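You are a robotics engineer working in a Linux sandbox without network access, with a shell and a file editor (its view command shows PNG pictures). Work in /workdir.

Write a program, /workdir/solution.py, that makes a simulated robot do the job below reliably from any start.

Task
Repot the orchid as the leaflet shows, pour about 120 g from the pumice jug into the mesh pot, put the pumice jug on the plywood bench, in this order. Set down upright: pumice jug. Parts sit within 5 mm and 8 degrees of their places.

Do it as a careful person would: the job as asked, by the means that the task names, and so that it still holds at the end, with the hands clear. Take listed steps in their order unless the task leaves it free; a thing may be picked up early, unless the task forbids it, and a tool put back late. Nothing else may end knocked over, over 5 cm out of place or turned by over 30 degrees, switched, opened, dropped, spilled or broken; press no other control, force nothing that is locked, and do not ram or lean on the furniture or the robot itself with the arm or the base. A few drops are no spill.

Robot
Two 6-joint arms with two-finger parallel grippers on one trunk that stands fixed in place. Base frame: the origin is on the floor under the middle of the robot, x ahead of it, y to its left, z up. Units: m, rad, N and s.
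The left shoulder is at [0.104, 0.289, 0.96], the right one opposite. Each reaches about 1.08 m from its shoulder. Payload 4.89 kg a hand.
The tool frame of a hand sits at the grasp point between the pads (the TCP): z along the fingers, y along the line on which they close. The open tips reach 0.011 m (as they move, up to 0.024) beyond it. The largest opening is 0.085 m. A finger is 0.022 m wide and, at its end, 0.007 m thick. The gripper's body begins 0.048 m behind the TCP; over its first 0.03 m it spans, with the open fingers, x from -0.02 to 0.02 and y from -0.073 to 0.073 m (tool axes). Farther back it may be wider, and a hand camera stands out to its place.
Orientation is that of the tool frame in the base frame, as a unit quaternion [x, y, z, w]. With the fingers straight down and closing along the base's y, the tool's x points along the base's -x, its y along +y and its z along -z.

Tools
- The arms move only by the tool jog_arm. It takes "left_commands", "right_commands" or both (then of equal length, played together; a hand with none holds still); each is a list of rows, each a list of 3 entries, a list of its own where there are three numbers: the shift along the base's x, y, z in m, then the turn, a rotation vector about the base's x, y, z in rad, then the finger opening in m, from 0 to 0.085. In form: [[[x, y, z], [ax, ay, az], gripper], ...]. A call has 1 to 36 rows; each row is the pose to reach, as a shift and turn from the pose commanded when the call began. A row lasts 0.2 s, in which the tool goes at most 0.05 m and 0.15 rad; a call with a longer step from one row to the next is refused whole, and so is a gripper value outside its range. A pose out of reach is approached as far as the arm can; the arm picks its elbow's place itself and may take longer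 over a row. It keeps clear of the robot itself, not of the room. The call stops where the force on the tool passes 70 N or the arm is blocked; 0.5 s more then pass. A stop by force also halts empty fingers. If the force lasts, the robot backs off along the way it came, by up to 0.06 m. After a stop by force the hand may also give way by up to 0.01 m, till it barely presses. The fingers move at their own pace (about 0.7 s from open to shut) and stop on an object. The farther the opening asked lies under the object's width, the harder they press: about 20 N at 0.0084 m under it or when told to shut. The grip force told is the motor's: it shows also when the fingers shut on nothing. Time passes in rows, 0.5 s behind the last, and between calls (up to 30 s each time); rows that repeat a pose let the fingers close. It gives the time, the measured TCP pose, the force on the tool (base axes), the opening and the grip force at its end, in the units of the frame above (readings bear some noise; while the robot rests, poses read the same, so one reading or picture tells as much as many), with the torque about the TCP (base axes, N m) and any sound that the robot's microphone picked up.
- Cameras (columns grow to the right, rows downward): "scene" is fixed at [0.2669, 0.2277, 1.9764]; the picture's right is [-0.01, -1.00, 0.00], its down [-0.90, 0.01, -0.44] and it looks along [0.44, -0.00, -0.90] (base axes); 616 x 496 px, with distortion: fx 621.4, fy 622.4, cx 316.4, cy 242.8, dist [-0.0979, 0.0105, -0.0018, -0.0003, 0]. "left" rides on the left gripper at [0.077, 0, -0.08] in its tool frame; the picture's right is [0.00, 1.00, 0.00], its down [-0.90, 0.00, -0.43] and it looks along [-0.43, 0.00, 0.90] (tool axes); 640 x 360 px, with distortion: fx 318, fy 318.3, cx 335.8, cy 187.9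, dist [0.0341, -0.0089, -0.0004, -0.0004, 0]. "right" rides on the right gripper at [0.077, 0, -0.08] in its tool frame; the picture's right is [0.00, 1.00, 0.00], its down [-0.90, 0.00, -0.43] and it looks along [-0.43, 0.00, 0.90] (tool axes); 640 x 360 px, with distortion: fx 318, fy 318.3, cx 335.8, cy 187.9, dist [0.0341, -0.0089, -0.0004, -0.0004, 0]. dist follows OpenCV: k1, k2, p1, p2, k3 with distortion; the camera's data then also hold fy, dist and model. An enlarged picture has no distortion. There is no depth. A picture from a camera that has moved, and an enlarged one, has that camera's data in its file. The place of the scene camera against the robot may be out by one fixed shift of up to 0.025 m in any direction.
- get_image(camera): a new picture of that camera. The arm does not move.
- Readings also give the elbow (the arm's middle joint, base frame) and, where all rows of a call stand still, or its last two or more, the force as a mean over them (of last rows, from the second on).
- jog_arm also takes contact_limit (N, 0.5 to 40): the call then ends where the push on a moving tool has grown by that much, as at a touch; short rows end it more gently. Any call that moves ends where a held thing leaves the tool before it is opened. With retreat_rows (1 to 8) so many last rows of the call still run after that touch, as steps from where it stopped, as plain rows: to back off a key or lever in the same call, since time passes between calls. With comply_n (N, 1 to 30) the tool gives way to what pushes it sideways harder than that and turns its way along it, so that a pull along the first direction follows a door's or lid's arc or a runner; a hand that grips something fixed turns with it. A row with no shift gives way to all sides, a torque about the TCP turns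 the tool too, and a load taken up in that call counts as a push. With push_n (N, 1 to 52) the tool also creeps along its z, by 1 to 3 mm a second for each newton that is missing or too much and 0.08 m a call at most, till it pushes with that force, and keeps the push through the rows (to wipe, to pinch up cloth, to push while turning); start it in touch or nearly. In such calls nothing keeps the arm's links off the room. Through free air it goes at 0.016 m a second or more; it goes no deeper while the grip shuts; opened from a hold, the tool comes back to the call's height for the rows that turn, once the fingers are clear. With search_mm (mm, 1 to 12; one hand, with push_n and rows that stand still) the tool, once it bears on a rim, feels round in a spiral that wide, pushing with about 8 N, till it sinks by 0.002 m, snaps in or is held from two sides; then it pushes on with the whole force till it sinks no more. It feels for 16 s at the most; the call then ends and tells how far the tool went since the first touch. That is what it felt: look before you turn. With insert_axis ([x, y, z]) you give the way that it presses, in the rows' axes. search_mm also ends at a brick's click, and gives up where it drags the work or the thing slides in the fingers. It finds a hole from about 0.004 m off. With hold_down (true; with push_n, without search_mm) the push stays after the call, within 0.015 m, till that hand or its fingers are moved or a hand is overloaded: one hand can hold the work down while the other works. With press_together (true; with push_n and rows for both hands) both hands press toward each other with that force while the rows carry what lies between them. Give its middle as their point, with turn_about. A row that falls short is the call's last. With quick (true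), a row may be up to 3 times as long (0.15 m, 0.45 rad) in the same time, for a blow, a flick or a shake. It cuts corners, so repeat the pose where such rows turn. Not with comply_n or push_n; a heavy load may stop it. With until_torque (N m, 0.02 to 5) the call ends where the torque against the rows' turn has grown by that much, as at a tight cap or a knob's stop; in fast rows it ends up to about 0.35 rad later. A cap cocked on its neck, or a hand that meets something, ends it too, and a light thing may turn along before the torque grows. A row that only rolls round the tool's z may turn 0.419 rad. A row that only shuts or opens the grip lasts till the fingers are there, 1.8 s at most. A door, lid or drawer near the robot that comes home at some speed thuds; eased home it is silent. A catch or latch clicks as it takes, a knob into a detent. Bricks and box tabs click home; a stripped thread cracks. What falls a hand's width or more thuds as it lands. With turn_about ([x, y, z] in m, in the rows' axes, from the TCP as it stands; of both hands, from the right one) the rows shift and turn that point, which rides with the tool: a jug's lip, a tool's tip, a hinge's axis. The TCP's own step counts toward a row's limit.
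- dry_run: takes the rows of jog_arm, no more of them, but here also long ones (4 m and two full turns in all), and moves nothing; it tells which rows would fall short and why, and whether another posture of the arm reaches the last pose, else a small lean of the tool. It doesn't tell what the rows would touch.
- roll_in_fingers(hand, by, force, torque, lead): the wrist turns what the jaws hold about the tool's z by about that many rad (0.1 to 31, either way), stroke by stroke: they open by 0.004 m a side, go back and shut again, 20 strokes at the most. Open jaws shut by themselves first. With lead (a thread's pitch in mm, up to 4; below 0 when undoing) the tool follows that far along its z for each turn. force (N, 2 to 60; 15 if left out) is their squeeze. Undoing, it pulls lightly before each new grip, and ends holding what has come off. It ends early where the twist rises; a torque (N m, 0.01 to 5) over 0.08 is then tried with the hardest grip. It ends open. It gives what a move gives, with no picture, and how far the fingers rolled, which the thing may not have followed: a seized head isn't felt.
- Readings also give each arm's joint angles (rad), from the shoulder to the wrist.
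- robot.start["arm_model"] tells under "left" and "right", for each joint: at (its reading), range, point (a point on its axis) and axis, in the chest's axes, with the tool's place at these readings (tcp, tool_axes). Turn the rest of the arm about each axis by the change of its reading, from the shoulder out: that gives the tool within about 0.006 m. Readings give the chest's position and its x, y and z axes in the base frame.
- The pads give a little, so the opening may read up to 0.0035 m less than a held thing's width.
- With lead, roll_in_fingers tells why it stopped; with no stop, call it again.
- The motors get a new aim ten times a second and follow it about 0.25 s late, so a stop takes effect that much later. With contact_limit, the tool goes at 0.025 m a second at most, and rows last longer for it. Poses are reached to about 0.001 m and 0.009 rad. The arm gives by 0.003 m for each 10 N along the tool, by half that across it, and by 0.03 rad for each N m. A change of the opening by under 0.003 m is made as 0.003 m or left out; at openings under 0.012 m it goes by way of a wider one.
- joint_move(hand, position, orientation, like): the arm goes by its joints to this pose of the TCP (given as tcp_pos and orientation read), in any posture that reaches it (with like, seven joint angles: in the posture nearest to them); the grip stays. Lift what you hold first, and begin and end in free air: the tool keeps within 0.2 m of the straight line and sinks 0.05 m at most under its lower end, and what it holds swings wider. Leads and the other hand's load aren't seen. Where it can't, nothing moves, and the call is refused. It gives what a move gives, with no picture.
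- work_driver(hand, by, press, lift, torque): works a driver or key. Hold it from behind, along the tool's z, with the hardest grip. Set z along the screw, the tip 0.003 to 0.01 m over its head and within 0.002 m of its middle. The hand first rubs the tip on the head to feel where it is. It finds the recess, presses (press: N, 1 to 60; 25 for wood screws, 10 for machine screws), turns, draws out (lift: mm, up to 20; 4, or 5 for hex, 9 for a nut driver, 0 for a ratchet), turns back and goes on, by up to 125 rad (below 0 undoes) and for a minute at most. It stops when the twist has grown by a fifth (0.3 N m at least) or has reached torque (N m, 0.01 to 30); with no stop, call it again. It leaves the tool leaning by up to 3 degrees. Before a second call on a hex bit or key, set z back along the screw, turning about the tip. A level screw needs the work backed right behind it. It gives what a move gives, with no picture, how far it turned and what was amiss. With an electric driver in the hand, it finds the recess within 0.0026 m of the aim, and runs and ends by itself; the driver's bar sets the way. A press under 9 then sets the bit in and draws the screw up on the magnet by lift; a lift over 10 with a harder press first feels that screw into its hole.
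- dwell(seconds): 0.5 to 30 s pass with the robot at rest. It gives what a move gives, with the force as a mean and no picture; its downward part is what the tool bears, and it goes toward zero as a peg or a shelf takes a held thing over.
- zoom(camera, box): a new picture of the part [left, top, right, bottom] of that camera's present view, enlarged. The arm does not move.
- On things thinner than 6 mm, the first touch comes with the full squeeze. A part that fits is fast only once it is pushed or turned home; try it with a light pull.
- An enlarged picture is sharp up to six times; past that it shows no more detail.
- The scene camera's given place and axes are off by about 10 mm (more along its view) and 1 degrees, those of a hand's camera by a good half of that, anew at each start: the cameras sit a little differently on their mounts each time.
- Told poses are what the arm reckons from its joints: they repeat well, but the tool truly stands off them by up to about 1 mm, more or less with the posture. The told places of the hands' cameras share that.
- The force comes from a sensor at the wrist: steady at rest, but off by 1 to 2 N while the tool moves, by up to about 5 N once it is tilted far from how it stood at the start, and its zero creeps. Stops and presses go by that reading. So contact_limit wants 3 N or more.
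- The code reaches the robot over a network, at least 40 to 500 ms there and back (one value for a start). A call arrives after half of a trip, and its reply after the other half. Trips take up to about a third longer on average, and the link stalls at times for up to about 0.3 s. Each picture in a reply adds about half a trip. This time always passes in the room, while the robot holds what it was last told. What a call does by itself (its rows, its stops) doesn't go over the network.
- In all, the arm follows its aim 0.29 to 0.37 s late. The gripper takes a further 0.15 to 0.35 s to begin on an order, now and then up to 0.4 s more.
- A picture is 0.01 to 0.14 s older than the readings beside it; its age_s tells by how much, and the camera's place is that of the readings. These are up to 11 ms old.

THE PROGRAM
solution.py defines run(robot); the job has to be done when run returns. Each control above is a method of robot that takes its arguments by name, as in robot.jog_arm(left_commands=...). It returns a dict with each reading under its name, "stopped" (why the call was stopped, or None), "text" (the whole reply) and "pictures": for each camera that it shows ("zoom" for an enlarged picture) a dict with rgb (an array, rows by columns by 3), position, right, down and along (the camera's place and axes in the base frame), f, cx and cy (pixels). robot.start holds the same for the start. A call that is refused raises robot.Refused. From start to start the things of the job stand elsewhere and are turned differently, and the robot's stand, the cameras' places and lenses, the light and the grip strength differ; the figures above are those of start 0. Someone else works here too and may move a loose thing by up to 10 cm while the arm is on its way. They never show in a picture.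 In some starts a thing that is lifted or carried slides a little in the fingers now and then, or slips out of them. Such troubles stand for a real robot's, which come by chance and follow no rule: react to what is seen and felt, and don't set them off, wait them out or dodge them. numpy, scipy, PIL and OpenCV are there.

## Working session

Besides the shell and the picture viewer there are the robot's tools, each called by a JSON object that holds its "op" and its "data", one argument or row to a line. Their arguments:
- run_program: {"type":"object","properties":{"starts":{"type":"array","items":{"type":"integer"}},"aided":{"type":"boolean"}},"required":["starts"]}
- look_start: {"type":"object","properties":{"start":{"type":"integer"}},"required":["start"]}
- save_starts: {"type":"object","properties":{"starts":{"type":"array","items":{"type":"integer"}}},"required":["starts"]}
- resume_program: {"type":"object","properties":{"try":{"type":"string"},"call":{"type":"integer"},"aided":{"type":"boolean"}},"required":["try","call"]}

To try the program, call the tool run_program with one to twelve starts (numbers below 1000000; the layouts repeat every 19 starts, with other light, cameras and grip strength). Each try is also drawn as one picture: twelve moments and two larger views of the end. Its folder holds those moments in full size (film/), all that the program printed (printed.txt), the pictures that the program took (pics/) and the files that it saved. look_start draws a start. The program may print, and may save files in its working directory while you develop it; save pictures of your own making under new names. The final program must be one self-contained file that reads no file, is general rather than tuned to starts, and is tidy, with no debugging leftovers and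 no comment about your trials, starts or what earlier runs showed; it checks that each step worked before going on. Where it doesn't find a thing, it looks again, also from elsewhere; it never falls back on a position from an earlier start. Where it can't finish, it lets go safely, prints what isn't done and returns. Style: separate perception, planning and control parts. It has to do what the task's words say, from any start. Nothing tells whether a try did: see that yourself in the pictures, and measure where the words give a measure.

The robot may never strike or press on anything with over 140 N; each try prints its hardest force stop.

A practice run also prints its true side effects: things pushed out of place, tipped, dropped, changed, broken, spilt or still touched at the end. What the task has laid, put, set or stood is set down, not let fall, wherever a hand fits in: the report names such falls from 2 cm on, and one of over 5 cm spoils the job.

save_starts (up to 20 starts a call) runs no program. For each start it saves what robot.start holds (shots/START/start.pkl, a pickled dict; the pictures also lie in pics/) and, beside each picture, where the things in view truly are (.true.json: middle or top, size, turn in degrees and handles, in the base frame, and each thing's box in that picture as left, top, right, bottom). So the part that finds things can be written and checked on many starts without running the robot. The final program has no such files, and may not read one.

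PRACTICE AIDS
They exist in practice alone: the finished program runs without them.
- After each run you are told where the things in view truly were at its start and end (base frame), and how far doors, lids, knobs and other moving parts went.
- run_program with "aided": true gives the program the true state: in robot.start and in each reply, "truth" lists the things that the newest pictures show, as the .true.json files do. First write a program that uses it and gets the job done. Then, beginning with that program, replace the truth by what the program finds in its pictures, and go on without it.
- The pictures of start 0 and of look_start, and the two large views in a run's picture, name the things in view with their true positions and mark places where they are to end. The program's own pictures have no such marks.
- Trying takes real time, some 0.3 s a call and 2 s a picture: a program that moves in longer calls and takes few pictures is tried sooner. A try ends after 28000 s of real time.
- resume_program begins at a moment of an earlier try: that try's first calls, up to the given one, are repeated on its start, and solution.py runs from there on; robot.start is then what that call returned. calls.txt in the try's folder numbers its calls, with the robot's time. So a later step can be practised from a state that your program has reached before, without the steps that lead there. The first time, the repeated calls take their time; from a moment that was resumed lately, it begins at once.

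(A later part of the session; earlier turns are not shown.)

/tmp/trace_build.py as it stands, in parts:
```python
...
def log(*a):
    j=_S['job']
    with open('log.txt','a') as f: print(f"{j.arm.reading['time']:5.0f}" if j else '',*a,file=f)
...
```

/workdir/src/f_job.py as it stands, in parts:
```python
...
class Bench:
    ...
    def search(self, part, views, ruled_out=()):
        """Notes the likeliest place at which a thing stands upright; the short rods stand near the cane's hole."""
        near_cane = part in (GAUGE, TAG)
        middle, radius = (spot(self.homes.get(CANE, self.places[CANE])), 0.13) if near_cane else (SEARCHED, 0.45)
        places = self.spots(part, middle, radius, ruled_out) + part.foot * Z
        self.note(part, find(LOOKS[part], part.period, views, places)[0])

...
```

View /workdir/runs/098_start334/film.png

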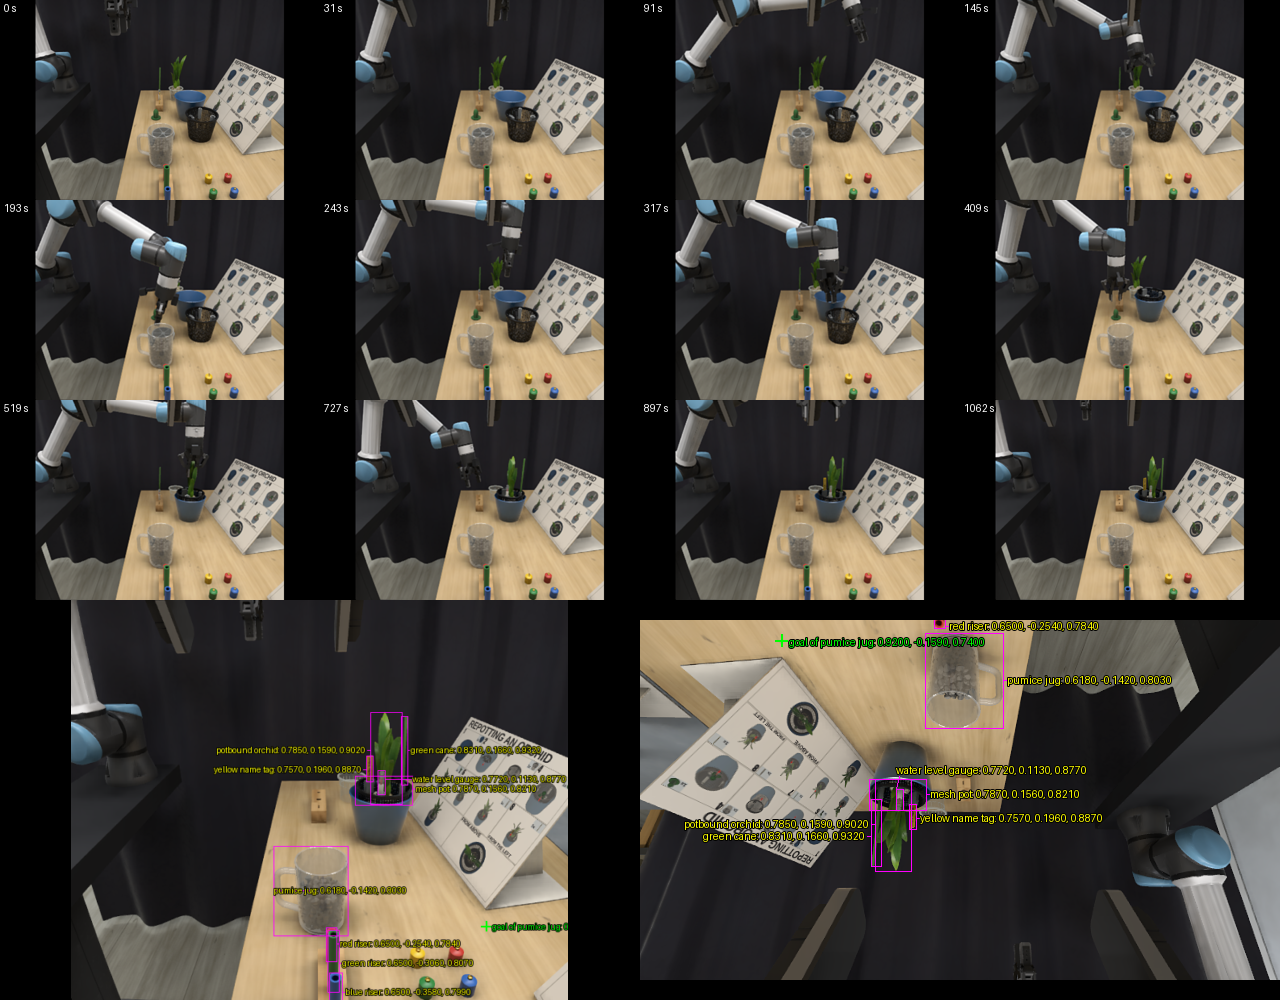

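```bash
cd /workdir; df -h . /tmp | cat; du -sh runs; free -g; nproc; ls runs | grep 098; ls runs/098_start334 runs/098_start334/pics | head -120 | tr '\n' ' '; ls runs/098_start330 2>/dev/null
```

```text
Filesystem      Size  Used Avail Use% Mounted on
/dev/vda        252G   17G   65G  21% /
/dev/vda        252G   17G   65G  21% /
15G	runs
               total        used        free      shared  buff/cache   available
Mem:               3           0           3           0           0           3
Swap:              0           0           0
2
098_start330
098_start331
098_start332
098_start333
098_start334
098_start335
098_start336
098_start337
098_start338
098_start339
098_start340
098_start341
runs/098_start334: calls.txt film film.png pics printed.txt solution.py  runs/098_start334/pics: 000_left.json 000_left.png 000_right.json 000_right.png 000_scene.json 000_scene.png 005_left.json 005_left.png 008_left.json 008_left.png 011_left.json 011_left.png 015_left.json 015_left.png 018_left.json 018_left.png 021_left.json 021_left.png 026_left.json 026_left.png 028_left.json 028_left.png 032_zoom.json 032_zoom.png 035_zoom.json 035_zoom.png 038_zoom.json 038_zoom.png 041_zoom.json 041_zoom.png 045_zoom.json 045_zoom.png 048_zoom.json 048_zoom.png 053_zoom.json 053_zoom.png 056_zoom.json 056_zoom.png 057_zoom.json 057_zoom.png 059_zoom.json 059_zoom.png 062_zoom.json 062_zoom.png 065_zoom.json 065_zoom.png 071_zoom.json 071_zoom.png 080_zoom.json 080_zoom.png 082_zoom.json 082_zoom.png 084_zoom.json 084_zoom.png 087_zoom.json 087_zoom.png 090_zoom.json 090_zoom.png 102_zoom.json 102_zoom.png 104_zoom.json 104_zoom.png 108_zoom.json 108_zoom.png 116_zoom.json 116_zoom.png 126_zoom.json 126_zoom.png 128_zoom.json 128_zoom.png 130_zoom.json 130_zoom.png 134_zoom.json 134_zoom.png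 139_zoom.json 139_zoom.png 147_zoom.json 147_zoom.png 150_zoom.json 150_zoom.png 152_zoom.json 152_zoom.png 154_zoom.json 154_zoom.png 157_zoom.json 157_zoom.png 162_zoom.json 162_zoom.png 171_zoom.json 171_zoom.png 174_zoom.json 174_zoom.png 176_zoom.json 176_zoom.png 178_zoom.json 178_zoom.png 180_zoom.json 180_zoom.png 194_zoom.json 194_zoom.png 196_zoom.json 196_zoom.png 200_zoom.json 200_zoom.png 202_zoom.json 202_zoom.png 204_zoom.json 204_zoom.png 217_zoom.json 217_zoom.png 219_zoom.json pics
printed.txt
solution.py
```

```bash
cd /workdir && sed -n '200,280p' runs/098_start334/calls.txt | awk '{printf "%s:%s:%s  ", $1,$2,$4}'; echo; cat mont.py | head -30; ls runs/098_start334/pics | grep png | tail -28 | tr '\n' ' '; cat runs/098_start330/printed.txt | head; cat runs/098_start335/printed.txt | head; ls runs/098_start335/pics runs/098_start340/pics | tail -5
```

```text
200:784.1:jog_arm  201:787.5:jog_arm  202:789.2:jog_arm  203:793.0:jog_arm  204:794.7:jog_arm  205:798.4:jog_arm  206:800.1:jog_arm  207:803.4:jog_arm  208:805.1:jog_arm  209:808.2:jog_arm  210:810.0:jog_arm  211:813.7:jog_arm  212:815.4:jog_arm  213:819.2:jog_arm  214:820.9:jog_arm  215:825.4:jog_arm  216:827.1:jog_arm  217:829.3:jog_arm  218:833.6:jog_arm  219:839.8:jog_arm  220:842.3:jog_arm  221:845.7:jog_arm  222:851.5:jog_arm  223:854.3:jog_arm  224:855.0:zoom  225:861.1:jog_arm  226:861.8:zoom  227:866.8:jog_arm  228:867.4:zoom  229:873.5:jog_arm  230:874.2:zoom  231:883.8:jog_arm  232:884.4:get_image  233:891.1:jog_arm  234:891.8:get_image  235:896.6:jog_arm  236:897.2:get_image  237:906.1:jog_arm  238:910.0:jog_arm  239:910.7:get_image  240:915.7:jog_arm  241:916.4:get_image  242:921.4:jog_arm  243:922.1:get_image  244:933.7:jog_arm  245:936.8:jog_arm  246:937.5:zoom  247:943.6:jog_arm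  248:944.3:zoom  249:951.2:jog_arm  250:951.9:zoom  251:958.4:jog_arm  252:959.0:zoom  253:967.8:jog_arm  254:968.5:zoom  255:987.0:jog_arm  256:990.8:jog_arm  257:991.4:zoom  258:1000.8:jog_arm  259:1001.6:zoom  260:1008.4:jog_arm  261:1009.1:zoom  262:1014.5:jog_arm  263:1015.1:zoom  264:1021.7:jog_arm  265:1022.4:zoom  266:1027.7:jog_arm  267:1028.4:zoom  268:1035.2:jog_arm  269:1035.9:zoom  270:1041.3:jog_arm  271:1041.9:zoom  272:1048.6:jog_arm  273:1049.2:zoom  274:1054.7:jog_arm  275:1055.5:zoom  276:1062.1:jog_arm  
import sys, cv2, numpy as np
def mont(files, out, cols=3, scale=1.0):
    ims=[cv2.imread(f) if isinstance(f,str) else f for f in files]
    if scale!=1: ims=[cv2.resize(i,None,fx=scale,fy=scale,interpolation=cv2.INTER_AREA if scale<1 else cv2.INTER_CUBIC) for i in ims]
    h=max(i.shape[0] for i in ims); w=max(i.shape[1] for i in ims)
    rows=(len(ims)+cols-1)//cols
    M=np.zeros((rows*h,cols*w,3),np.uint8)
    for k,i in enumerate(ims):
        M[k//cols*h:k//cols*h+i.shape[0],k%cols*w:k%cols*w+i.shape[1]]=i
    cv2.imwrite(out,M)
if __name__=='__main__':
    mont(sys.argv[4:],sys.argv[1],int(sys.argv[2]),float(sys.argv[3]))
221_zoom.png 224_zoom.png 226_zoom.png 267_zoom.png 269_zoom.png 271_zoom.png 273_zoom.png 275_left.png 277_left.png 280_left.png 283_left.png 285_left.png 287_left.png 290_zoom.png 292_zoom.png 295_zoom.png 297_zoom.png 299_zoom.png 302_zoom.png 305_zoom.png 307_zoom.png 309_zoom.png 311_zoom.png 313_zoom.png 315_zoom.png 317_zoom.png 319_zoom.png 322_zoom.png 038_zoom.png
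042_zoom.json
042_zoom.png
045_zoom.json
045_zoom.png
```

```bash
cd /workdir && sed -n '150,200p' runs/098_start334/calls.txt | awk '{printf "%s:%s:%s  ", $1,$2,$4}'; echo; cd runs/098_start334/pics; python3 ../../../mont.py /tmp/m.png 4 0.6 200_zoom.png 202_zoom.png 204_zoom.png 217_zoom.png 219_zoom.png 221_zoom.png 224_zoom.png 226_zoom.png 267_zoom.png 269_zoom.png 271_zoom.png 273_zoom.png; python3 -c "
from PIL import Image; print(Image.open('/tmp/m.png').size)"
```

```text
150:599.3:jog_arm  151:601.6:jog_arm  152:604.7:jog_arm  153:607.2:jog_arm  154:610.1:jog_arm  155:618.9:jog_arm  156:621.8:jog_arm  157:622.5:zoom  158:629.4:jog_arm  159:630.0:zoom  160:642.1:jog_arm  161:644.9:jog_arm  162:645.5:zoom  163:651.7:jog_arm  164:652.4:zoom  165:660.6:jog_arm  166:661.2:zoom  167:665.9:jog_arm  168:668.4:jog_arm  169:671.4:jog_arm  170:676.9:jog_arm  171:685.5:jog_arm  172:687.9:jog_arm  173:691.2:jog_arm  174:693.8:jog_arm  175:696.8:jog_arm  176:701.9:jog_arm  177:704.6:jog_arm  178:705.3:zoom  179:710.8:jog_arm  180:711.5:zoom  181:719.8:jog_arm  182:720.5:zoom  183:726.6:jog_arm  184:727.4:zoom  185:738.4:jog_arm  186:739.0:zoom  187:743.6:jog_arm  188:746.1:jog_arm  189:749.1:jog_arm  190:755.4:jog_arm  191:762.1:jog_arm  192:763.8:jog_arm  193:767.1:jog_arm  194:768.9:jog_arm  195:772.2:jog_arm  196:774.0:jog_arm  197:777.2:jog_arm  198:779.0:jog_arm  199:782.4:jog_arm  200:784.1:jog_arm  
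(1536, 645)
```

View /tmp/m.png

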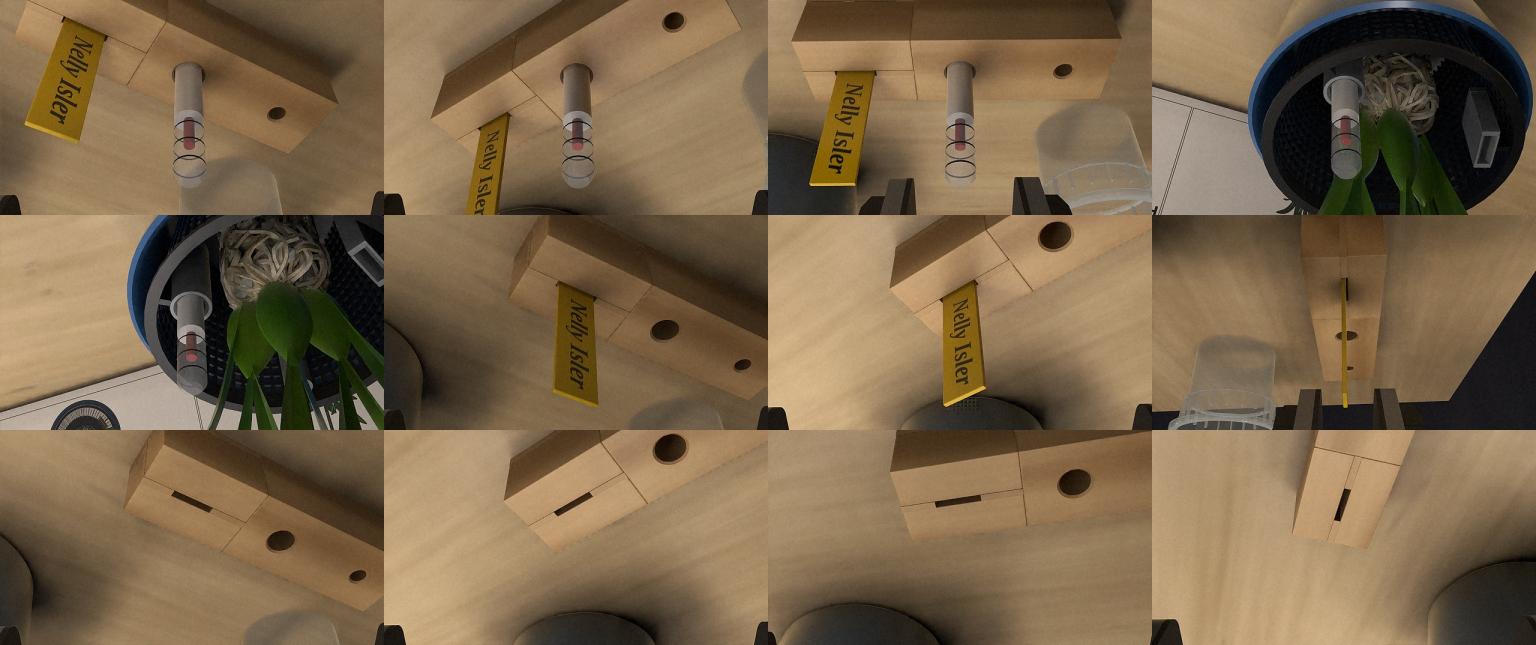

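```bash
cd /workdir && cp solution.py dev/final_b.txt && cat > solution.py <<'E'
import numpy as np
def run(robot):
    print(robot.start['text'][:900])
    r=robot.get_image(camera='left')
    r2=robot.get_image(camera='right')
    T={}
    for q in (r,r2):
        for t in q.get('truth') or []: T[t['name']]=t
    for n,t in T.items():
        if any(k in n for k in ('tag','mesh','cover','orchid','cane')): print(n,np.round(t['centre'],4).tolist(),t['yaw'],t['tilt'])
E
```

```text
(no output)
```

{"op": "resume_program", "data": {
  "try": "098_start334",
  "call": 191,
  "aided": true
}}

```text
start 334: the program ran to its end; ended at 764 s after 2 calls; force stops 0; side effects: rp label is still touched; picture: runs/099_start334/film.png
truly, at the start (base frame, m): pot riser middle [0.649, -0.005, 0.75], turned 52.0 degrees; mesh pot middle [0.802, 0.0, 0.793], turned -4.0 degrees; air cone middle [0.617, 0.156, 0.764], turned 55.0 degrees; potbound orchid middle [0.736, 0.392, 0.869], turned -122.0 degrees; green cane middle [0.638, 0.349, 0.846], turned -90.0 degrees; water level gauge middle [0.635, 0.301, 0.791], turned -90.0 degrees; yellow name tag middle [0.636, 0.251, 0.791], turned -90.0 degrees; pumice jug middle [0.618, -0.142, 0.803], turned 177.0 degrees; plywood bench top [0.86, -0.179, 0.74], turned -90.0 degrees; green riser middle [0.65, -0.306, 0.807], turned -90.0 degrees; red riser middle [0.65, -0.254, 0.784], turned -90.0 degrees; blue riser middle [0.65, -0.358, 0.799], turned -90.0 degrees
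truly, at the end (base frame, m): mesh pot middle [0.781, 0.162, 0.821], turned -90.0 degrees; air cone middle [0.781, 0.161, 0.796], turned 45.0 degrees; potbound orchid middle [0.781, 0.166, 0.902], turned -90.0 degrees; green cane middle [0.83, 0.159, 0.932], turned -90.0 degrees; water level gauge middle [0.759, 0.122, 0.877], turned -90.0 degrees; yellow name tag middle [0.757, 0.203, 0.887], turned -153.0 degrees; pumice jug middle [0.618, -0.142, 0.803], turned 177.0 degrees; plywood bench top [0.86, -0.179, 0.74], turned -90.0 degrees; glazed cover pot middle [0.78, 0.161, 0.798], turned -90.0 degrees; outgrown clear pot middle [0.734, 0.389, 0.776], turned -122.0 degrees; leaflet middle [1.006, 0.09, 0.873], turned -83.0 degrees; blue riser middle [0.65, -0.358, 0.799], turned -90.0 degrees; green riser middle [0.65, -0.306, 0.807], turned -90.0 degrees; red riser middle [0.65, -0.254, 0.784], turned -90.0 degrees
time: 762.1
left_tcp_pos: [0.74, 0.1938, 0.9511]
left_orientation: [-0.23, 0.926, 0.077, 0.288]
left_wrist_force: [0.1, 2.5, 1.9]
left_wrist_torque: [-0.25, 0.0, -0.13]
left_grip_width: 0.002
left_finger_force: 36.2
left_joint angles: [0.269, 0.508, 0.0, 1.676, 2.644, 1.981, 0.658]
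left_elbow: [0.258, 0.358, 1.3308]
right_tcp_pos: [0.6002, -0.42, 1.2001]
right_orientation: [-0.664, 0.665, 0.242, 0.242]
right_wrist_force: [0.3, 0.6, 0.3]
right_wrist_torque: [-0.1, -0.03, 0.0]
right_grip_width: 0.0853
right_finger_force: 0.0
right_joint angles: [-0.522, 0.152, 0.0, 1.307, 1.063, 0.979, -2.213]
right_elbow: [0.1188, -0.4461, 1.38]
left joints allow a turn about the tool's z of: [3.665, -2.269]
chest position: [0.0002, -0.0001, 0.96]
chest axes: [[1.0, 0.0, 0.0], [0.0, 1.0, 0.0], [0.0, 0.0, 1.0]]
stopped in row 28 (left hand): the force on the tool changed by as much as was asked; the comman
mesh pot [0.781, 0.162, 0.821] -90.0 0
potbound orchid [0.781, 0.166, 0.902] -90.0 0
green cane [0.83, 0.159, 0.932] -90.0 2
yellow name tag [0.757, 0.203, 0.887] -153.0 0
glazed cover pot [0.78, 0.161, 0.798] -90.0 0
```

```bash
cd /workdir && cp dev/final_b.txt solution.py && sed -n 1,201p src/b_kit.py
```

```text
# ======================================================================================
# The kit: shapes of its parts, where they belong and how they can be held
# ======================================================================================

COVER_RIM, COVER_HEIGHT = 0.0745, 0.115
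MESH_RIM, MESH_HEIGHT = 0.0662, 0.105
MESH_FACETS = 360 / 14 * np.array([2, 3, 6, 7, 8, 11, 12])     # flats of its wall that are clear of its tubes
JUG_RIM, JUG_HEIGHT = 0.043, 0.125
HANDLE_CORNER = np.array([0.061, 0, 0.096])
SHIFT_ALLOWED, TURN_ALLOWED = 0.005, 8
GRAMS_TO_POUR, GRAMS_A_METRE = 120, 2470       # the latter: pumice in the jug, by its level
CANE_TUBE = at(0.047 * X)
GAUGE_TUBE = at(0.045 * toward(-118))
TAG_SLOT = at(0.048 * toward(118), 118)
LEAF_FAN = ((0.075, -0.029, 0.029), (0.125, -0.030, 0.030), (0.160, -0.045, 0.042),
            (0.185, -0.074, 0.073), (0.235, -0.082, 0.078), (0.252, -0.086, -0.020))


@dataclass(frozen=True)
class Grasp:
    tool: np.ndarray      # the tool in the thing's frame
    back: np.ndarray      # from there to where the open hand is clear of the thing
    cost: float = 0.0


@dataclass(frozen=True, eq=False)
class Part:
    """A thing and one way to handle it; parts of the same name stand for the same thing."""
    name: str
    surface: np.ndarray
    grasps: tuple = ()
    period: int = 360           # it is the same after a turn by this much
    opening: float = 0.0        # fingers on the way in
    squeeze: float = 0.0        # opening asked for when gripping
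    release: float = 0.0        # fingers on the way out
    held: tuple = (0.0, 0.0)    # range of the opening read with the thing in the hand
    lift: float = 0.03          # way up that frees it where it first stands
    entry: float = 0.03         # way down into its place
    early: float = 0.018        # a touch within this height over its place counts as resting there
    leans: tuple = ((0, 0),)    # how far it may lean at the foot and the top of those ways
    foot: float = 0.0           # height of its foot over the bench where it first stands
    slack: float = np.inf       # least slide in the fingers that the hand's camera can tell
    aim: float = 0.9            # share of the tolerance within which it is set, as long as that succeeds
    flat: bool = False          # it lies so flat that the fingers feel for the bench before they shut

    @property
    def height(self):
        return self.surface[:, 2].max()

    def __eq__(self, other):
        return self.name == other.name

    def __hash__(self):
        return hash(self.name)


def end_for_end(part, pose):
    return pose @ at(part.height * Z) @ turn(X, 180)


def finger_tip(opening):
    """How far the finger tips reach beyond the TCP."""
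    return np.sqrt(0.057 ** 2 - (opening / 2 - 0.005) ** 2) - 0.0328


def pinch(tips, yaw, lean, reach=0.024):
    """Tool with its finger tips at a point, closing across yaw and leaning toward it."""
    return at(tips, yaw) @ turn(Y, lean) @ DOWN @ at(-reach * Z)


def corner_pinch(corner, yaw, lean):
    """As pinch, placed by the pads' leading corner, which is the higher one."""
    return pinch(corner, yaw, lean) @ at(-np.sign(lean) * 0.011 * X)


def rim_pinches(radius, height, slope, depth, azimuths):
    """Grasps with a finger on either side of a pot's wall, leaning along the rim.

    The pads must be square to the wall in the middle of where they touch it, or they turn the pot."""
    grasps = []
    for azimuth, side, lean in product(azimuths, (90, -90), (0, 15, -15, 30, -30, 45, -45, 55, -55)):
        wall = turn(Z, azimuth) @ at([radius, 0, height]) @ turn(Y, slope)
        angle = np.radians(lean)
        tips = (0.008 * abs(np.sin(angle)) - depth) * Z - 0.56 * depth * np.tan(angle) * toward(side)
        grasps.append(Grasp(wall @ pinch(tips, side, lean), wall[:3, 2] * 0.045, abs(lean) / 45))
    return tuple(grasps)


def orchid_surface():
    height, left, right = np.array(LEAF_FAN).T
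    rows = [block((np.interp(z, height, left), -0.014, z), (np.interp(z, height, right), 0.02, z),
                  0.004) for z in np.arange(0.075, 0.253, 0.004)]
    return np.vstack(rows + [lathe((0.022, 0.004), (0.027, 0.015), (0.027, 0.075))])


def handle_surface():
    bends = ((0.042, 0, 0.103), (0.066, 0, 0.102), (0.0745, 0, 0.093), (0.0745, 0, 0.04),
             (0.04, 0, 0.025))
    core = np.vstack([line(a, b, 0.003) for a, b in zip(bends, bends[1:])])
    return np.vstack([core + 0.0055 * side for side in (X, -X, Y, -Y, Z, -Z)])


def along_tool(tool, way, cost=0.0):
    return Grasp(tool, -way * tool[:3, 2], cost)


def side_pinches(depth, heights, leans, azimuths=(0,)):
    """Grasps for a thing that lies with one of the azimuths up; the pads reach by depth past its axis."""
    grasps = []
    for azimuth, (rank, height), lean, side in product(azimuths, enumerate(heights), leans, (1, -1)):
        past = depth + 0.022 * min(0, np.cos(np.radians(lean)))
        tool = turn(Z, azimuth) @ corner_pinch([-past, 0, height], 90 - 90 * side, side * lean)
        grasps.append(Grasp(tool, 0.05 * toward(azimuth), rank / 4 + abs(lean - leans[0]) / 40))
    return tuple(grasps)


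def handle_pinch(dip):
    """The finger tips reach to the jug's wall, which then keeps the jug from swinging far between the pads."""
    slope = np.radians(dip)
    ahead = (0.0197 - 0.011 * abs(np.sin(slope))) / np.cos(slope)
    return along_tool(pinch(HANDLE_CORNER, 180, dip - 90, 0.024 - ahead), 0.045)


COVER = Part("cover pot", np.vstack([lathe((0.05, 0.008), (0.07, 0.115), (COVER_RIM, 0.115)),
                                     lathe((COVER_RIM, 0.115), (0.055, 0), step=0.005)]), period=15)
OLD_POT = Part("old pot", lathe((0.03, 0), (0.038, 0.07), (0.044, 0.072)))
HOLDER = Part("holder", block((-0.02, -0.075, 0), (0.02, 0.075, 0.035)))
RISER = Part(
    "riser", lathe((0.043, 0), (0.043, 0.02), (0.047, 0.02), (0.047, 0)),
    tuple(Grasp(pinch([0.025, 0, 0.012], 180, lean), 0.05 * Z, abs(lean - 13) / 3) for lean in (13, 11, 15)),
    period=60, opening=0.016, release=0.013, held=(0.0015, 0.0045), entry=0.12, slack=0.002)
MESH = Part(
    "mesh pot",
    np.vstack([lathe((0.045, 0), (0.06, 0.105), (MESH_RIM, 0.105), (0.063, 0.098), (0.047, 0))]
              + [lathe((r, 0.105), (r, 0.055), middle=spot(tube))
                 for tube, r in ((CANE_TUBE, 0.0073), (GAUGE_TUBE, 0.01), (TAG_SLOT, 0.01))]),
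    rim_pinches(0.0597, MESH_HEIGHT, 9, 0.013, MESH_FACETS),
    opening=0.024, release=0.016, held=(0.002, 0.007), entry=0.105, slack=0.001, aim=0.55)
CONE = Part(
    "air cone", lathe((0.024, 0), (0.024, 0.004), (0.0115, 0.004), (0.0115, 0.035), (0.004, 0.048)),
    tuple(along_tool(pinch(0.027 * Z, yaw, lean, 0.023), 0.06, abs(lean) / 30)
          for yaw in (103, 118, 133) for lean in (0, 20, -20, 40, -40)),
    period=45, opening=0.032, squeeze=0.012, release=0.027, held=(0.018, 0.026), entry=0.115, slack=0.007)
ORCHID = Part(
    "orchid", orchid_surface(),
    tuple(Grasp(at([0.015, 0, 0.2]) @ turn(Y, lean) @ turn(Z, yaw) @ DOWN, 0.08 * Z, lean / 6)
          for lean in (0, 8, 16) for yaw in (0, 180)),
    opening=0.08, squeeze=0.016, release=0.045, held=(0.022, 0.032), lift=0.105, entry=0.135, early=0.028,
    leans=((0, 0), (0, 5), (0, 9), (2, 11), (4, 13), (6, 15)), slack=0.02, aim=0.55)
CANE = Part(
    "cane", lathe((0.0035, 0), (0.0035, 0.2), (0, 0.2)),
    tuple(Grasp(pinch([-0.006 * np.sin(np.radians(lean)), 0, 0.175], 0, lean), 0.045 * Z,
                abs(lean) / 30) for lean in (0, 10, 20, 30, -10, -20, -30)),
    period=15, opening=0.03, release=0.016, held=(0.004, 0.009), lift=0.045, entry=0.06, early=0.028,
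    foot=0.006)
GAUGE = Part(
    "gauge", lathe((0.006, 0), (0.006, 0.091), (0, 0.091)),
    tuple(along_tool(corner_pinch([-past * np.sign(lean), 0, 0.076], 0, lean), 0.045,
                     abs(abs(lean) - 25) / 30 + 400 * (0.006 - past))
          for lean in (25, 35, -25, -35) for past in (0.006, 0.004)),
    period=15, opening=0.03, squeeze=0.004, release=0.02, held=(0.009, 0.014), lift=0.045, entry=0.06,
    foot=0.006)
TAG = Part(
    "name tag", block((-0.001, -0.009, 0), (0.001, 0.009, 0.09), 0.002),
    tuple(along_tool(corner_pinch(0.077 * Z - 0.002 * Y, side * 90, side * lean), 0.04,
                     abs(lean - 35) / 30) for side in (1, -1) for lean in (25, 35, 45, 55)),
    opening=0.018, release=0.01, held=(0.0008, 0.0035), lift=0.045, entry=0.05, foot=0.006)
JUG = Part(
    "pumice jug",
    np.vstack([lathe((0.039, 0), (JUG_RIM, 0.125), (0.039, 0.125), (0.037, 0.09), (0, 0.09)),
               handle_surface()]),
    rim_pinches(0.0405, JUG_HEIGHT, 1, 0.021, range(45, 316, 45)),
    opening=0.025, release=0.02, held=(0.002, 0.009), lift=0.02, entry=0.02)
JUG_BY_HANDLE = Part(
    "pumice jug", JUG.surface, tuple(handle_pinch(dip) for dip in (20, 15, 10, 5, 0, -5, -10, -15)),
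    opening=0.04, release=0.04, held=(0.008, 0.013), entry=0.04, early=0.035)

RODS = (CANE, GAUGE, TAG)
# Further ways to handle things that have fallen over.
TAG_BY_EDGES = replace(TAG, grasps=side_pinches(0.005, (0.072, 0.08), (40, 50, 30, 60, 75)), period=180,
                       opening=0.03, squeeze=0.011, release=0.026, held=(0.014, 0.02))
FLAT_TAG = [replace(TAG_BY_EDGES, grasps=side_pinches(-0.002, (0.05, 0.065, 0.035, 0.08, 0.02), leans), flat=True)
            for leans in ((78, 102), (68, 112), (58, 122))]
PICKED_UP = {
    CONE: (replace(CONE, grasps=side_pinches(0.007, (0.025,), (54, 62, 45, 85, 105)), period=15, opening=0.04),),
    ORCHID: (replace(ORCHID, grasps=side_pinches(0.016, (0.036,), (70, 60, 80, 95), range(0, 360, 20)),
                     squeeze=0.035, release=0.075, held=(0.039, 0.062), lift=0.11, leans=((0, 0),), slack=np.inf),),
    CANE: (replace(CANE, grasps=side_pinches(0.002, (0.11, 0.14, 0.17), (70, 80, 60, 90, 50, 115)),
                   opening=0.022, flat=True),),
    GAUGE: (replace(GAUGE, grasps=side_pinches(0.0045, (0.066, 0.05), (60, 70, 50, 80, 40, 95, 115)), flat=True),),
    TAG: (TAG_BY_EDGES, replace(TAG, grasps=side_pinches(0.002, (0.07,), (50, 60, 70, 80), (90,)), period=180))}

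# The leaflet's steps: each part, what it goes into, and its place in the frame of that.
SEATS = {RISER: (COVER, at(0.008 * Z, 90)),
         MESH: (COVER, at(0.028 * Z)),
         CONE: (MESH, at(0.004 * Z)),
         ORCHID: (MESH, at(0.004 * Z, -90)),
         CANE: (MESH, CANE_TUBE @ at(0.064 * Z)),
         GAUGE: (MESH, GAUGE_TUBE @ at(0.064 * Z)),
         TAG: (MESH, TAG_SLOT @ at(0.074 * Z))}
```

```bash
cd /workdir && sed -n '/^def held_pose/,/^def [a-z]/p' src/c_perception.py; sed -n '/^def plan_end/,/^def rescues/p' src/d_planning.py; grep -h "lowered \(name tag\|gauge\|cane\|water\|green\)" runs/09[2357]_*/log.txt | awk '{$1="";print}' | sort | head -100 | cut -c1-80 | column -c 240; ls runs/099_start334/pics
```

```text
def held_pose(part, view, tool, held):
    """Where a thing sits in the tool frame: the pads let it slide and swing, but only along them."""
    up = held[:3, 2] * [1, 0, 1]
    pads = rigid(0.015 * Z, np.arctan2(up[0], up[2]) * Y)
    play = np.r_[0.0015, 0.0007, 0.004, np.radians([1, 2.5, 1])]
    pose, support = fit(bare(LOOKS[part], hidden=-1), [view], tool @ held, play, inv(held) @ pads)
    return inv(tool) @ pose, support


def hanging_pose(view, tool, held):
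def plan_end(space, part, pose, height, opening):
    """For each turn and grasp of a thing at pose: the cost, the hand's way out, and its way up."""
    turns = np.array([turn(Z, angle) for angle in range(0, 360, part.period)])
    tools = turns[:, None] @ np.array([grasp.tool for grasp in part.grasps])
    backs = np.array([grasp.back for grasp in part.grasps]) @ (pose @ turns)[:, :3, :3].transpose(0, 2, 1)
    axis = toward(bearing(space.arm.base - spot(pose)) + 90)
    itself = Space(space.arm, space.bench, [apply(pose, part.surface)])
    best = np.full(tools.shape[:2], np.inf)
    outs, ups = np.zeros((2, *best.shape, 7, 4, 4))
    for lean in part.leans:
        up = leaning(pose, height * Z, axis, lean) @ tools[:, :, None]
        out = leaning(up[:, :, 0], backs, axis, (0, lean[1] - lean[0]))
        cost = space.price(out, opening) + space.price(up, part.held[1]) + sum(lean) / 8
        able = np.isfinite(cost)
        if able.any():
            cost[able] += np.where(itself.clearance(out[able], opening).min(-1) < -0.004, np.inf, 0)
        better = cost < best
        best[better], outs[better], ups[better] = cost[better], out[better], up[better]
    return best, outs, ups


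def plan_transfers(space, part, pose, goals):
    """Yields ways to move a thing to one of the (pose, cost) goals, the cheapest first."""
    taking, approaches, lifts = plan_end(space, part, pose, part.lift, part.opening)
    taking += [grasp.cost for grasp in part.grasps]
    able = np.flatnonzero(np.isfinite(taking).any(0))
    taken, found = replace(part, grasps=[part.grasps[k] for k in able]), []
    for goal, extra in goals if len(able) else ():
        placing, retreats, entries = plan_end(space, taken, goal, part.entry, part.release)
        for first, (last, column) in product(range(len(taking)), np.argwhere(np.isfinite(placing))):
            k, spin = able[column], (last - first) * part.period
            swing = abs(wrap(yaw_of(goal) + spin - yaw_of(pose)))
            found.append((taking[first, k] + placing[last, column] + extra + swing / 300, first, k,
                          goal @ turn(Z, spin), entries[last, column], retreats[last, column]))
    offered = Counter()
    for cost, first, k, goal, up, out in sorted(found, key=lambda row: row[0]):
        offered[k] += 1
        if np.isfinite(cost) and offered[k] <= 3:
            yield Transfer(part, inv(turn(Z, first * part.period) @ part.grasps[k].tool), goal,
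                           approaches[first, k][::-1], lifts[first, k], up[::-1], out)


def load_points(part, held):
    """A sparse cover of a held thing, in the tool frame."""
    _, first = np.unique(np.round(part.surface / 0.012), axis=0, return_index=True)
    return apply(held, part.surface[first])


def free_places(space, part, cover):
    """Places with room all round on the bench in front of the cover pot, each with a cost for tightness."""
    places = np.array([[space.bench[0] + x, cover[1, 3] + y, space.bench[2]]
                       for x in (0.09, 0.115, 0.14, 0.18, 0.22) for y in np.arange(-0.32, 0.05, 0.03)])
    room = space.tree.query(places + 0.02 * Z)[0] - np.percentile(norm(part.surface[:, :2], axis=1), 75)
    return [(place, 40 * max(0, 0.05 - gap)) for place, gap in zip(places, room) if gap > 0.03]


def bench_goals(space, part, seat, yaws):
    """Goals for standing a thing on the bench, where it is within easy reach."""
    near = np.array([space.bench[0] + 0.15, seat[1, 3] - 0.1, space.bench[2]])
    places = sorted(free_places(space, part, seat), key=lambda pair: pair[1] + 3 * norm(pair[0] - near))
    return [(at(place - part.surface[:, 2].min() * Z, yaw), cost) for place, cost in places[:3]
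            for yaw in (yaws if part.period == 360 else yaws[:1])]


def detours(space, part, pose, seat):
    """Goals on the way for a thing that cannot be taken to its seat in one go."""
    if part == MESH:
        yield [(seat @ turn(Z, angle), abs(angle) / 100) for angle in (30, -30, 60, -60, 100, -100)]
    if part not in RODS:
        yield bench_goals(space, part, seat, yaw_of(pose) + np.array([0, 50, -50]))


def lying_goals(space, part, pose, seat):
    """Goals for laying a fallen thing down in the open, with its top toward the arm."""
    middle, low = apply(pose, part.height / 2 * Z), apply(pose, part.surface)[:, 2].min()
    goals = []
    for (place, cost), aside in product(free_places(space, part, seat), (0, 60, -60)):
        swing = bearing(space.arm.base - place) + aside - bearing(pose[:3, 2])
        goal = at(place + (middle[2] - low) * Z, swing) @ at(-middle) @ pose
        room = space.from_things(apply(goal, part.surface))
        if room > 0.02 and apply(goal, part.surface)[:, 0].min() > space.bench[0] and norm(place - middle) > 0.05:
            goals.append((goal, cost + abs(aside) / 100))
    return sorted(goals, key=lambda pair: pair[1])[:4]


def rescues(space, part, pose, seat, home):
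233_left.json
233_left.png
234_right.json
234_right.pngbash: column: command not found
```

```bash
cd /workdir && python3 - <<'E'
import glob,re,collections
D=collections.defaultdict(list)
for f in sorted(glob.glob('runs/0[6-9]*/log.txt')):
    for l in open(f):
        m=re.search(r'lowered (name tag|gauge|cane) feels (\d+) \[\s*(\S+)\s+(\S+)\s+(\S+?)\s*\]',l)
        if m: D[m[1]].append((f.split('/')[1],int(m[2]),float(m[5])))
for k,v in D.items():
    print(k,len(v)); print('  odd feels',[x for x in v if x[1]!=2 and not (x[1]==1 and x[2]<10)]); print('  z',sorted(round(x[2]) for x in v if x[2]>3))
E
```

```text
cane 119
  odd feels []
  z [3]
gauge 120
  odd feels []
  z []
name tag 125
  odd feels [('061_start238', 1, 17.8), ('083_start267', 1, 15.4), ('084_start284', 11, -0.2), ('085_start279', 3, -0.9), ('093_start13', 4, 0.9), ('093_start7', 4, 16.9), ('095_start1', 4, 0.9)]
  z [15, 17, 18, 50]
```

```bash
cd /workdir && for r in 061_start238 083_start267 084_start284 085_start279 093_start7; do echo == $r; grep -n "name tag\|mesh pot" runs/$r/log.txt | tail -n +5 | cut -c1-150 | tail -12; done; python3 - <<'E'
import glob,re,collections
D=collections.defaultdict(list)
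for f in sorted(glob.glob('/workdir/runs/0[5-9]*/log.txt')):
    for l in open(f):
        m=re.search(r'lowered (.*) feels (\d+) \[\s*(\S+)\s+(\S+)\s+(\S+?)\s*\]',l)
        if m: D[m[1]].append((f.split('/')[3],int(m[2]),float(m[5])))
for k,v in D.items():
    print(k,len(v),'  z',sorted(round(x[2]) for x in v if x[2]>4), 'multi',[(x[0],x[1]) for x in v if x[1]>2])
E
```

```text
== 061_start238
18:  244   held mesh pot [ 0.5 -0.5  0.6] ang 0.7 su 0.91
19:  254   lowered mesh pot feels 2 [-0.3  0.5 -1.1] tilt 0
20:  271 look mesh pot [782.1 210.4 768.0] yaw 0.9 tilt 0.0 su 0.76 0.74 0.74 SEAT [ 1.3 -0.  -0.1] 0.9 0.42 True
26:  327 look mesh pot [784.0 212.0 767.9] yaw 1.6 tilt 0.0 su 0.77 0.76 0.76 SEAT [ 3.2  1.5 -0.2] 1.6 0.98 False
27:  344   took mesh pot w 0.0041 F 31.1 tool [726.9 189.1 887.3] yaw 111.5 tilt 171.2
28:  346   held mesh pot [ 0.1 -1.   1.9] ang 1.6 su 0.81
29:  352   lowered mesh pot feels 2 [ 0.  -0.2  1.4] tilt 0
30:  364 look mesh pot [782.2 210.2 768.2] yaw -1.3 tilt 0.2 su 0.76 0.78 0.78 SEAT [ 1.4 -0.2  0.1] -1.3 0.5 True
44:  573 look name tag [636.1 300.4 745.3] yaw 178.5 tilt 0.9 su 1.00
45:  592   took name tag w 0.002 F 28.4 tool [636.2 280.1 880.6] yaw -92.2 tilt 145.1
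46:  601   lowered name tag feels 1 [-0.   0.5 17.8] tilt 0
47:  618 look name tag [760.9 255.0 842.4] yaw 118.3 tilt 0.5 su 0.90 0.93 0.95 0.74 SEAT [ 1.1 -0.5 -0.8] 1.8 0.31 True
== 083_start267
21:  261   held mesh pot [ 0.5 -1.5  0.8] ang 0.3 su 0.90
22:  270   lowered mesh pot feels 2 [ 0.2 -0.2  0.1] tilt 0
23:  287 look mesh pot [781.0 260.6 768.2] yaw 0.3 tilt 0.0 su 0.84 0.83 0.84 SEAT [ 0.5 -0.   0.2] 0.3 0.15 True
45:  630 look name tag [635.7 350.8 745.1] yaw 178.5 tilt 0.9 su 0.99
46:  648   took name tag w 0.002 F 28.9 tool [635.9 330.2 880.4] yaw -92.3 tilt 145.4
47:  661   lowered name tag feels 1 [-0.7 -0.2 15.4] tilt 0
48:  677 look name tag [759.4 303.4 843.1] yaw 124.2 tilt 1.7 su 0.80 0.93 0.95 0.76 SEAT [ 0.1 -0.8  0.5] 6.2 0.28 True
== 084_start284
9:  610   took name tag w 0.0019 F 28.0 tool [837.2 196.1 981.1] yaw 28.0 tilt 144.7
21:  663   lowered name tag feels 11 [-2.2  1.3 -0.2] tilt 0
22:  686 look name tag [857.6 202.4 839.4] yaw 121.4 tilt 1.3 su 0.89 0.90 0.91 0.75 SEAT [-2.6 -0.5 -2.2] 2.2 0.53 True
24:  702   took name tag w 0.0019 F 27.7 tool [838.3 192.5 979.1] yaw -147.6 tilt 144.4
27:  714   lowered name tag feels 2 [-0.1 -0.4 -2.7] tilt 0
28:  729 look name tag [854.7 202.1 841.6] yaw 120.8 tilt 0.9 su 0.91 0.90 0.91 0.79 SEAT [-1.3 -0.4  0. ] -0.8 0.16 True
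== 085_start279
21:  249   held mesh pot [-1.5  0.7  0.9] ang 0.4 su 0.86
22:  257   lowered mesh pot feels 2 [ 0.5  0.1 -0.3] tilt 0
23:  272 look mesh pot [779.5 163.3 767.2] yaw 0.1 tilt 0.2 su 0.77 0.79 0.81 SEAT [-0.   1.1 -0.3] 0.1 0.26 True
42:  541 look name tag [634.7 252.4 744.6] yaw 179.0 tilt 1.1 su 1.00
43:  559   took name tag w 0.0021 F 34.9 tool [636.1 232.3 879.9] yaw -92.1 tilt 145.2
44:  579   lowered name tag feels 3 [ 1.5  1.  -0.9] tilt 0
45:  593 look name tag [757.7 208.9 841.6] yaw 117.1 tilt 0.5 su 0.91 0.97 0.89 0.73 SEAT [ 1.6 -1.   0.1] 0.1 0.36 True
== 093_start7
77:  854 MISHAP the name tag is not in the hand | w 0.0102 [561.4 184.7 767.4] yaw -124.1 tilt 144.0 stopped in row 3 (left hand): the held thing left
78:  884 look name tag [617.4 252.6 740.4] yaw -53.4 tilt 89.8 su 0.69
79:  884     TRUE name tag mid err [-0.6 -0.  -0.5] tilt 90 at [-84.2  52.5   1.6]
80:  884 GIVE 0.01 name tag
81:  930   took name tag w 0.0179 F 36.5 tool [582.1 193.5 810.5] yaw -120.4 tilt 144.2
82:  959   lowered name tag feels 4 [-1.5 -1.  16.9] tilt 0
83:  980 look name tag [656.9 203.5 838.9] yaw -38.8 tilt 6.9 su 0.66 0.83 0.78 0.67 SEAT [ 4.5  8.5 -3.5] -156.0 2.98 False
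84:  980     TRUE name tag meas-true [  4.9  -3.5 -12.1] -166.8 tilt 7
85:  980 MISHAP there is no way to move the name tag | w 0.0851 [602.2 242.1 1020.6] yaw 145.2 tilt 165.7 None
86: 1018 look name tag [657.6 200.3 840.5] yaw -72.6 tilt 7.8 su 0.57 0.85 0.78 0.72 SEAT [ 1.9 10.4 -1.3] 170.4 2.98 False
87: 1018     TRUE name tag meas-true [  5.6  -6.7 -10.5] 159.4 tilt 7
88: 1018 MISHAP there is no way to move the name tag | w 0.0851 [598.9 244.7 1017.4] yaw 145.3 tilt 165.8 None
pumice jug 280   z [5, 5, 5, 5, 5, 5, 6, 6, 6, 6, 6, 7, 7, 7, 7, 8, 9, 10, 12, 13, 14, 22, 26] multi []
riser 165   z [4, 4, 5, 6, 7, 18, 119] multi [('074_start256', 13), ('075_start252', 5), ('095_start0', 4)]
mesh pot 224   z [5, 5, 7, 9, 10, 10, 105] multi [('054_start0', 3), ('085_start281', 26)]
air cone 171   z [4, 6, 6, 6, 6] multi [('055_start8', 3), ('057_start0', 3), ('076_start258', 3), ('077_start265', 3)]
orchid 166   z [19, 28, 110] multi [('053_start153', 14), ('053_start176', 12), ('060_start207', 12)]
cane 154   z [6, 59] multi [('053_start176', 6), ('055_start1', 19), ('055_start1', 7), ('056_start1', 10), ('056_start12', 4)]
gauge 153   z [9] multi [('056_start14', 11)]
name tag 164   z [15, 17, 18, 50] multi [('084_start284', 11), ('085_start279', 3), ('093_start13', 4), ('093_start7', 4), ('095_start1', 4)]
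```

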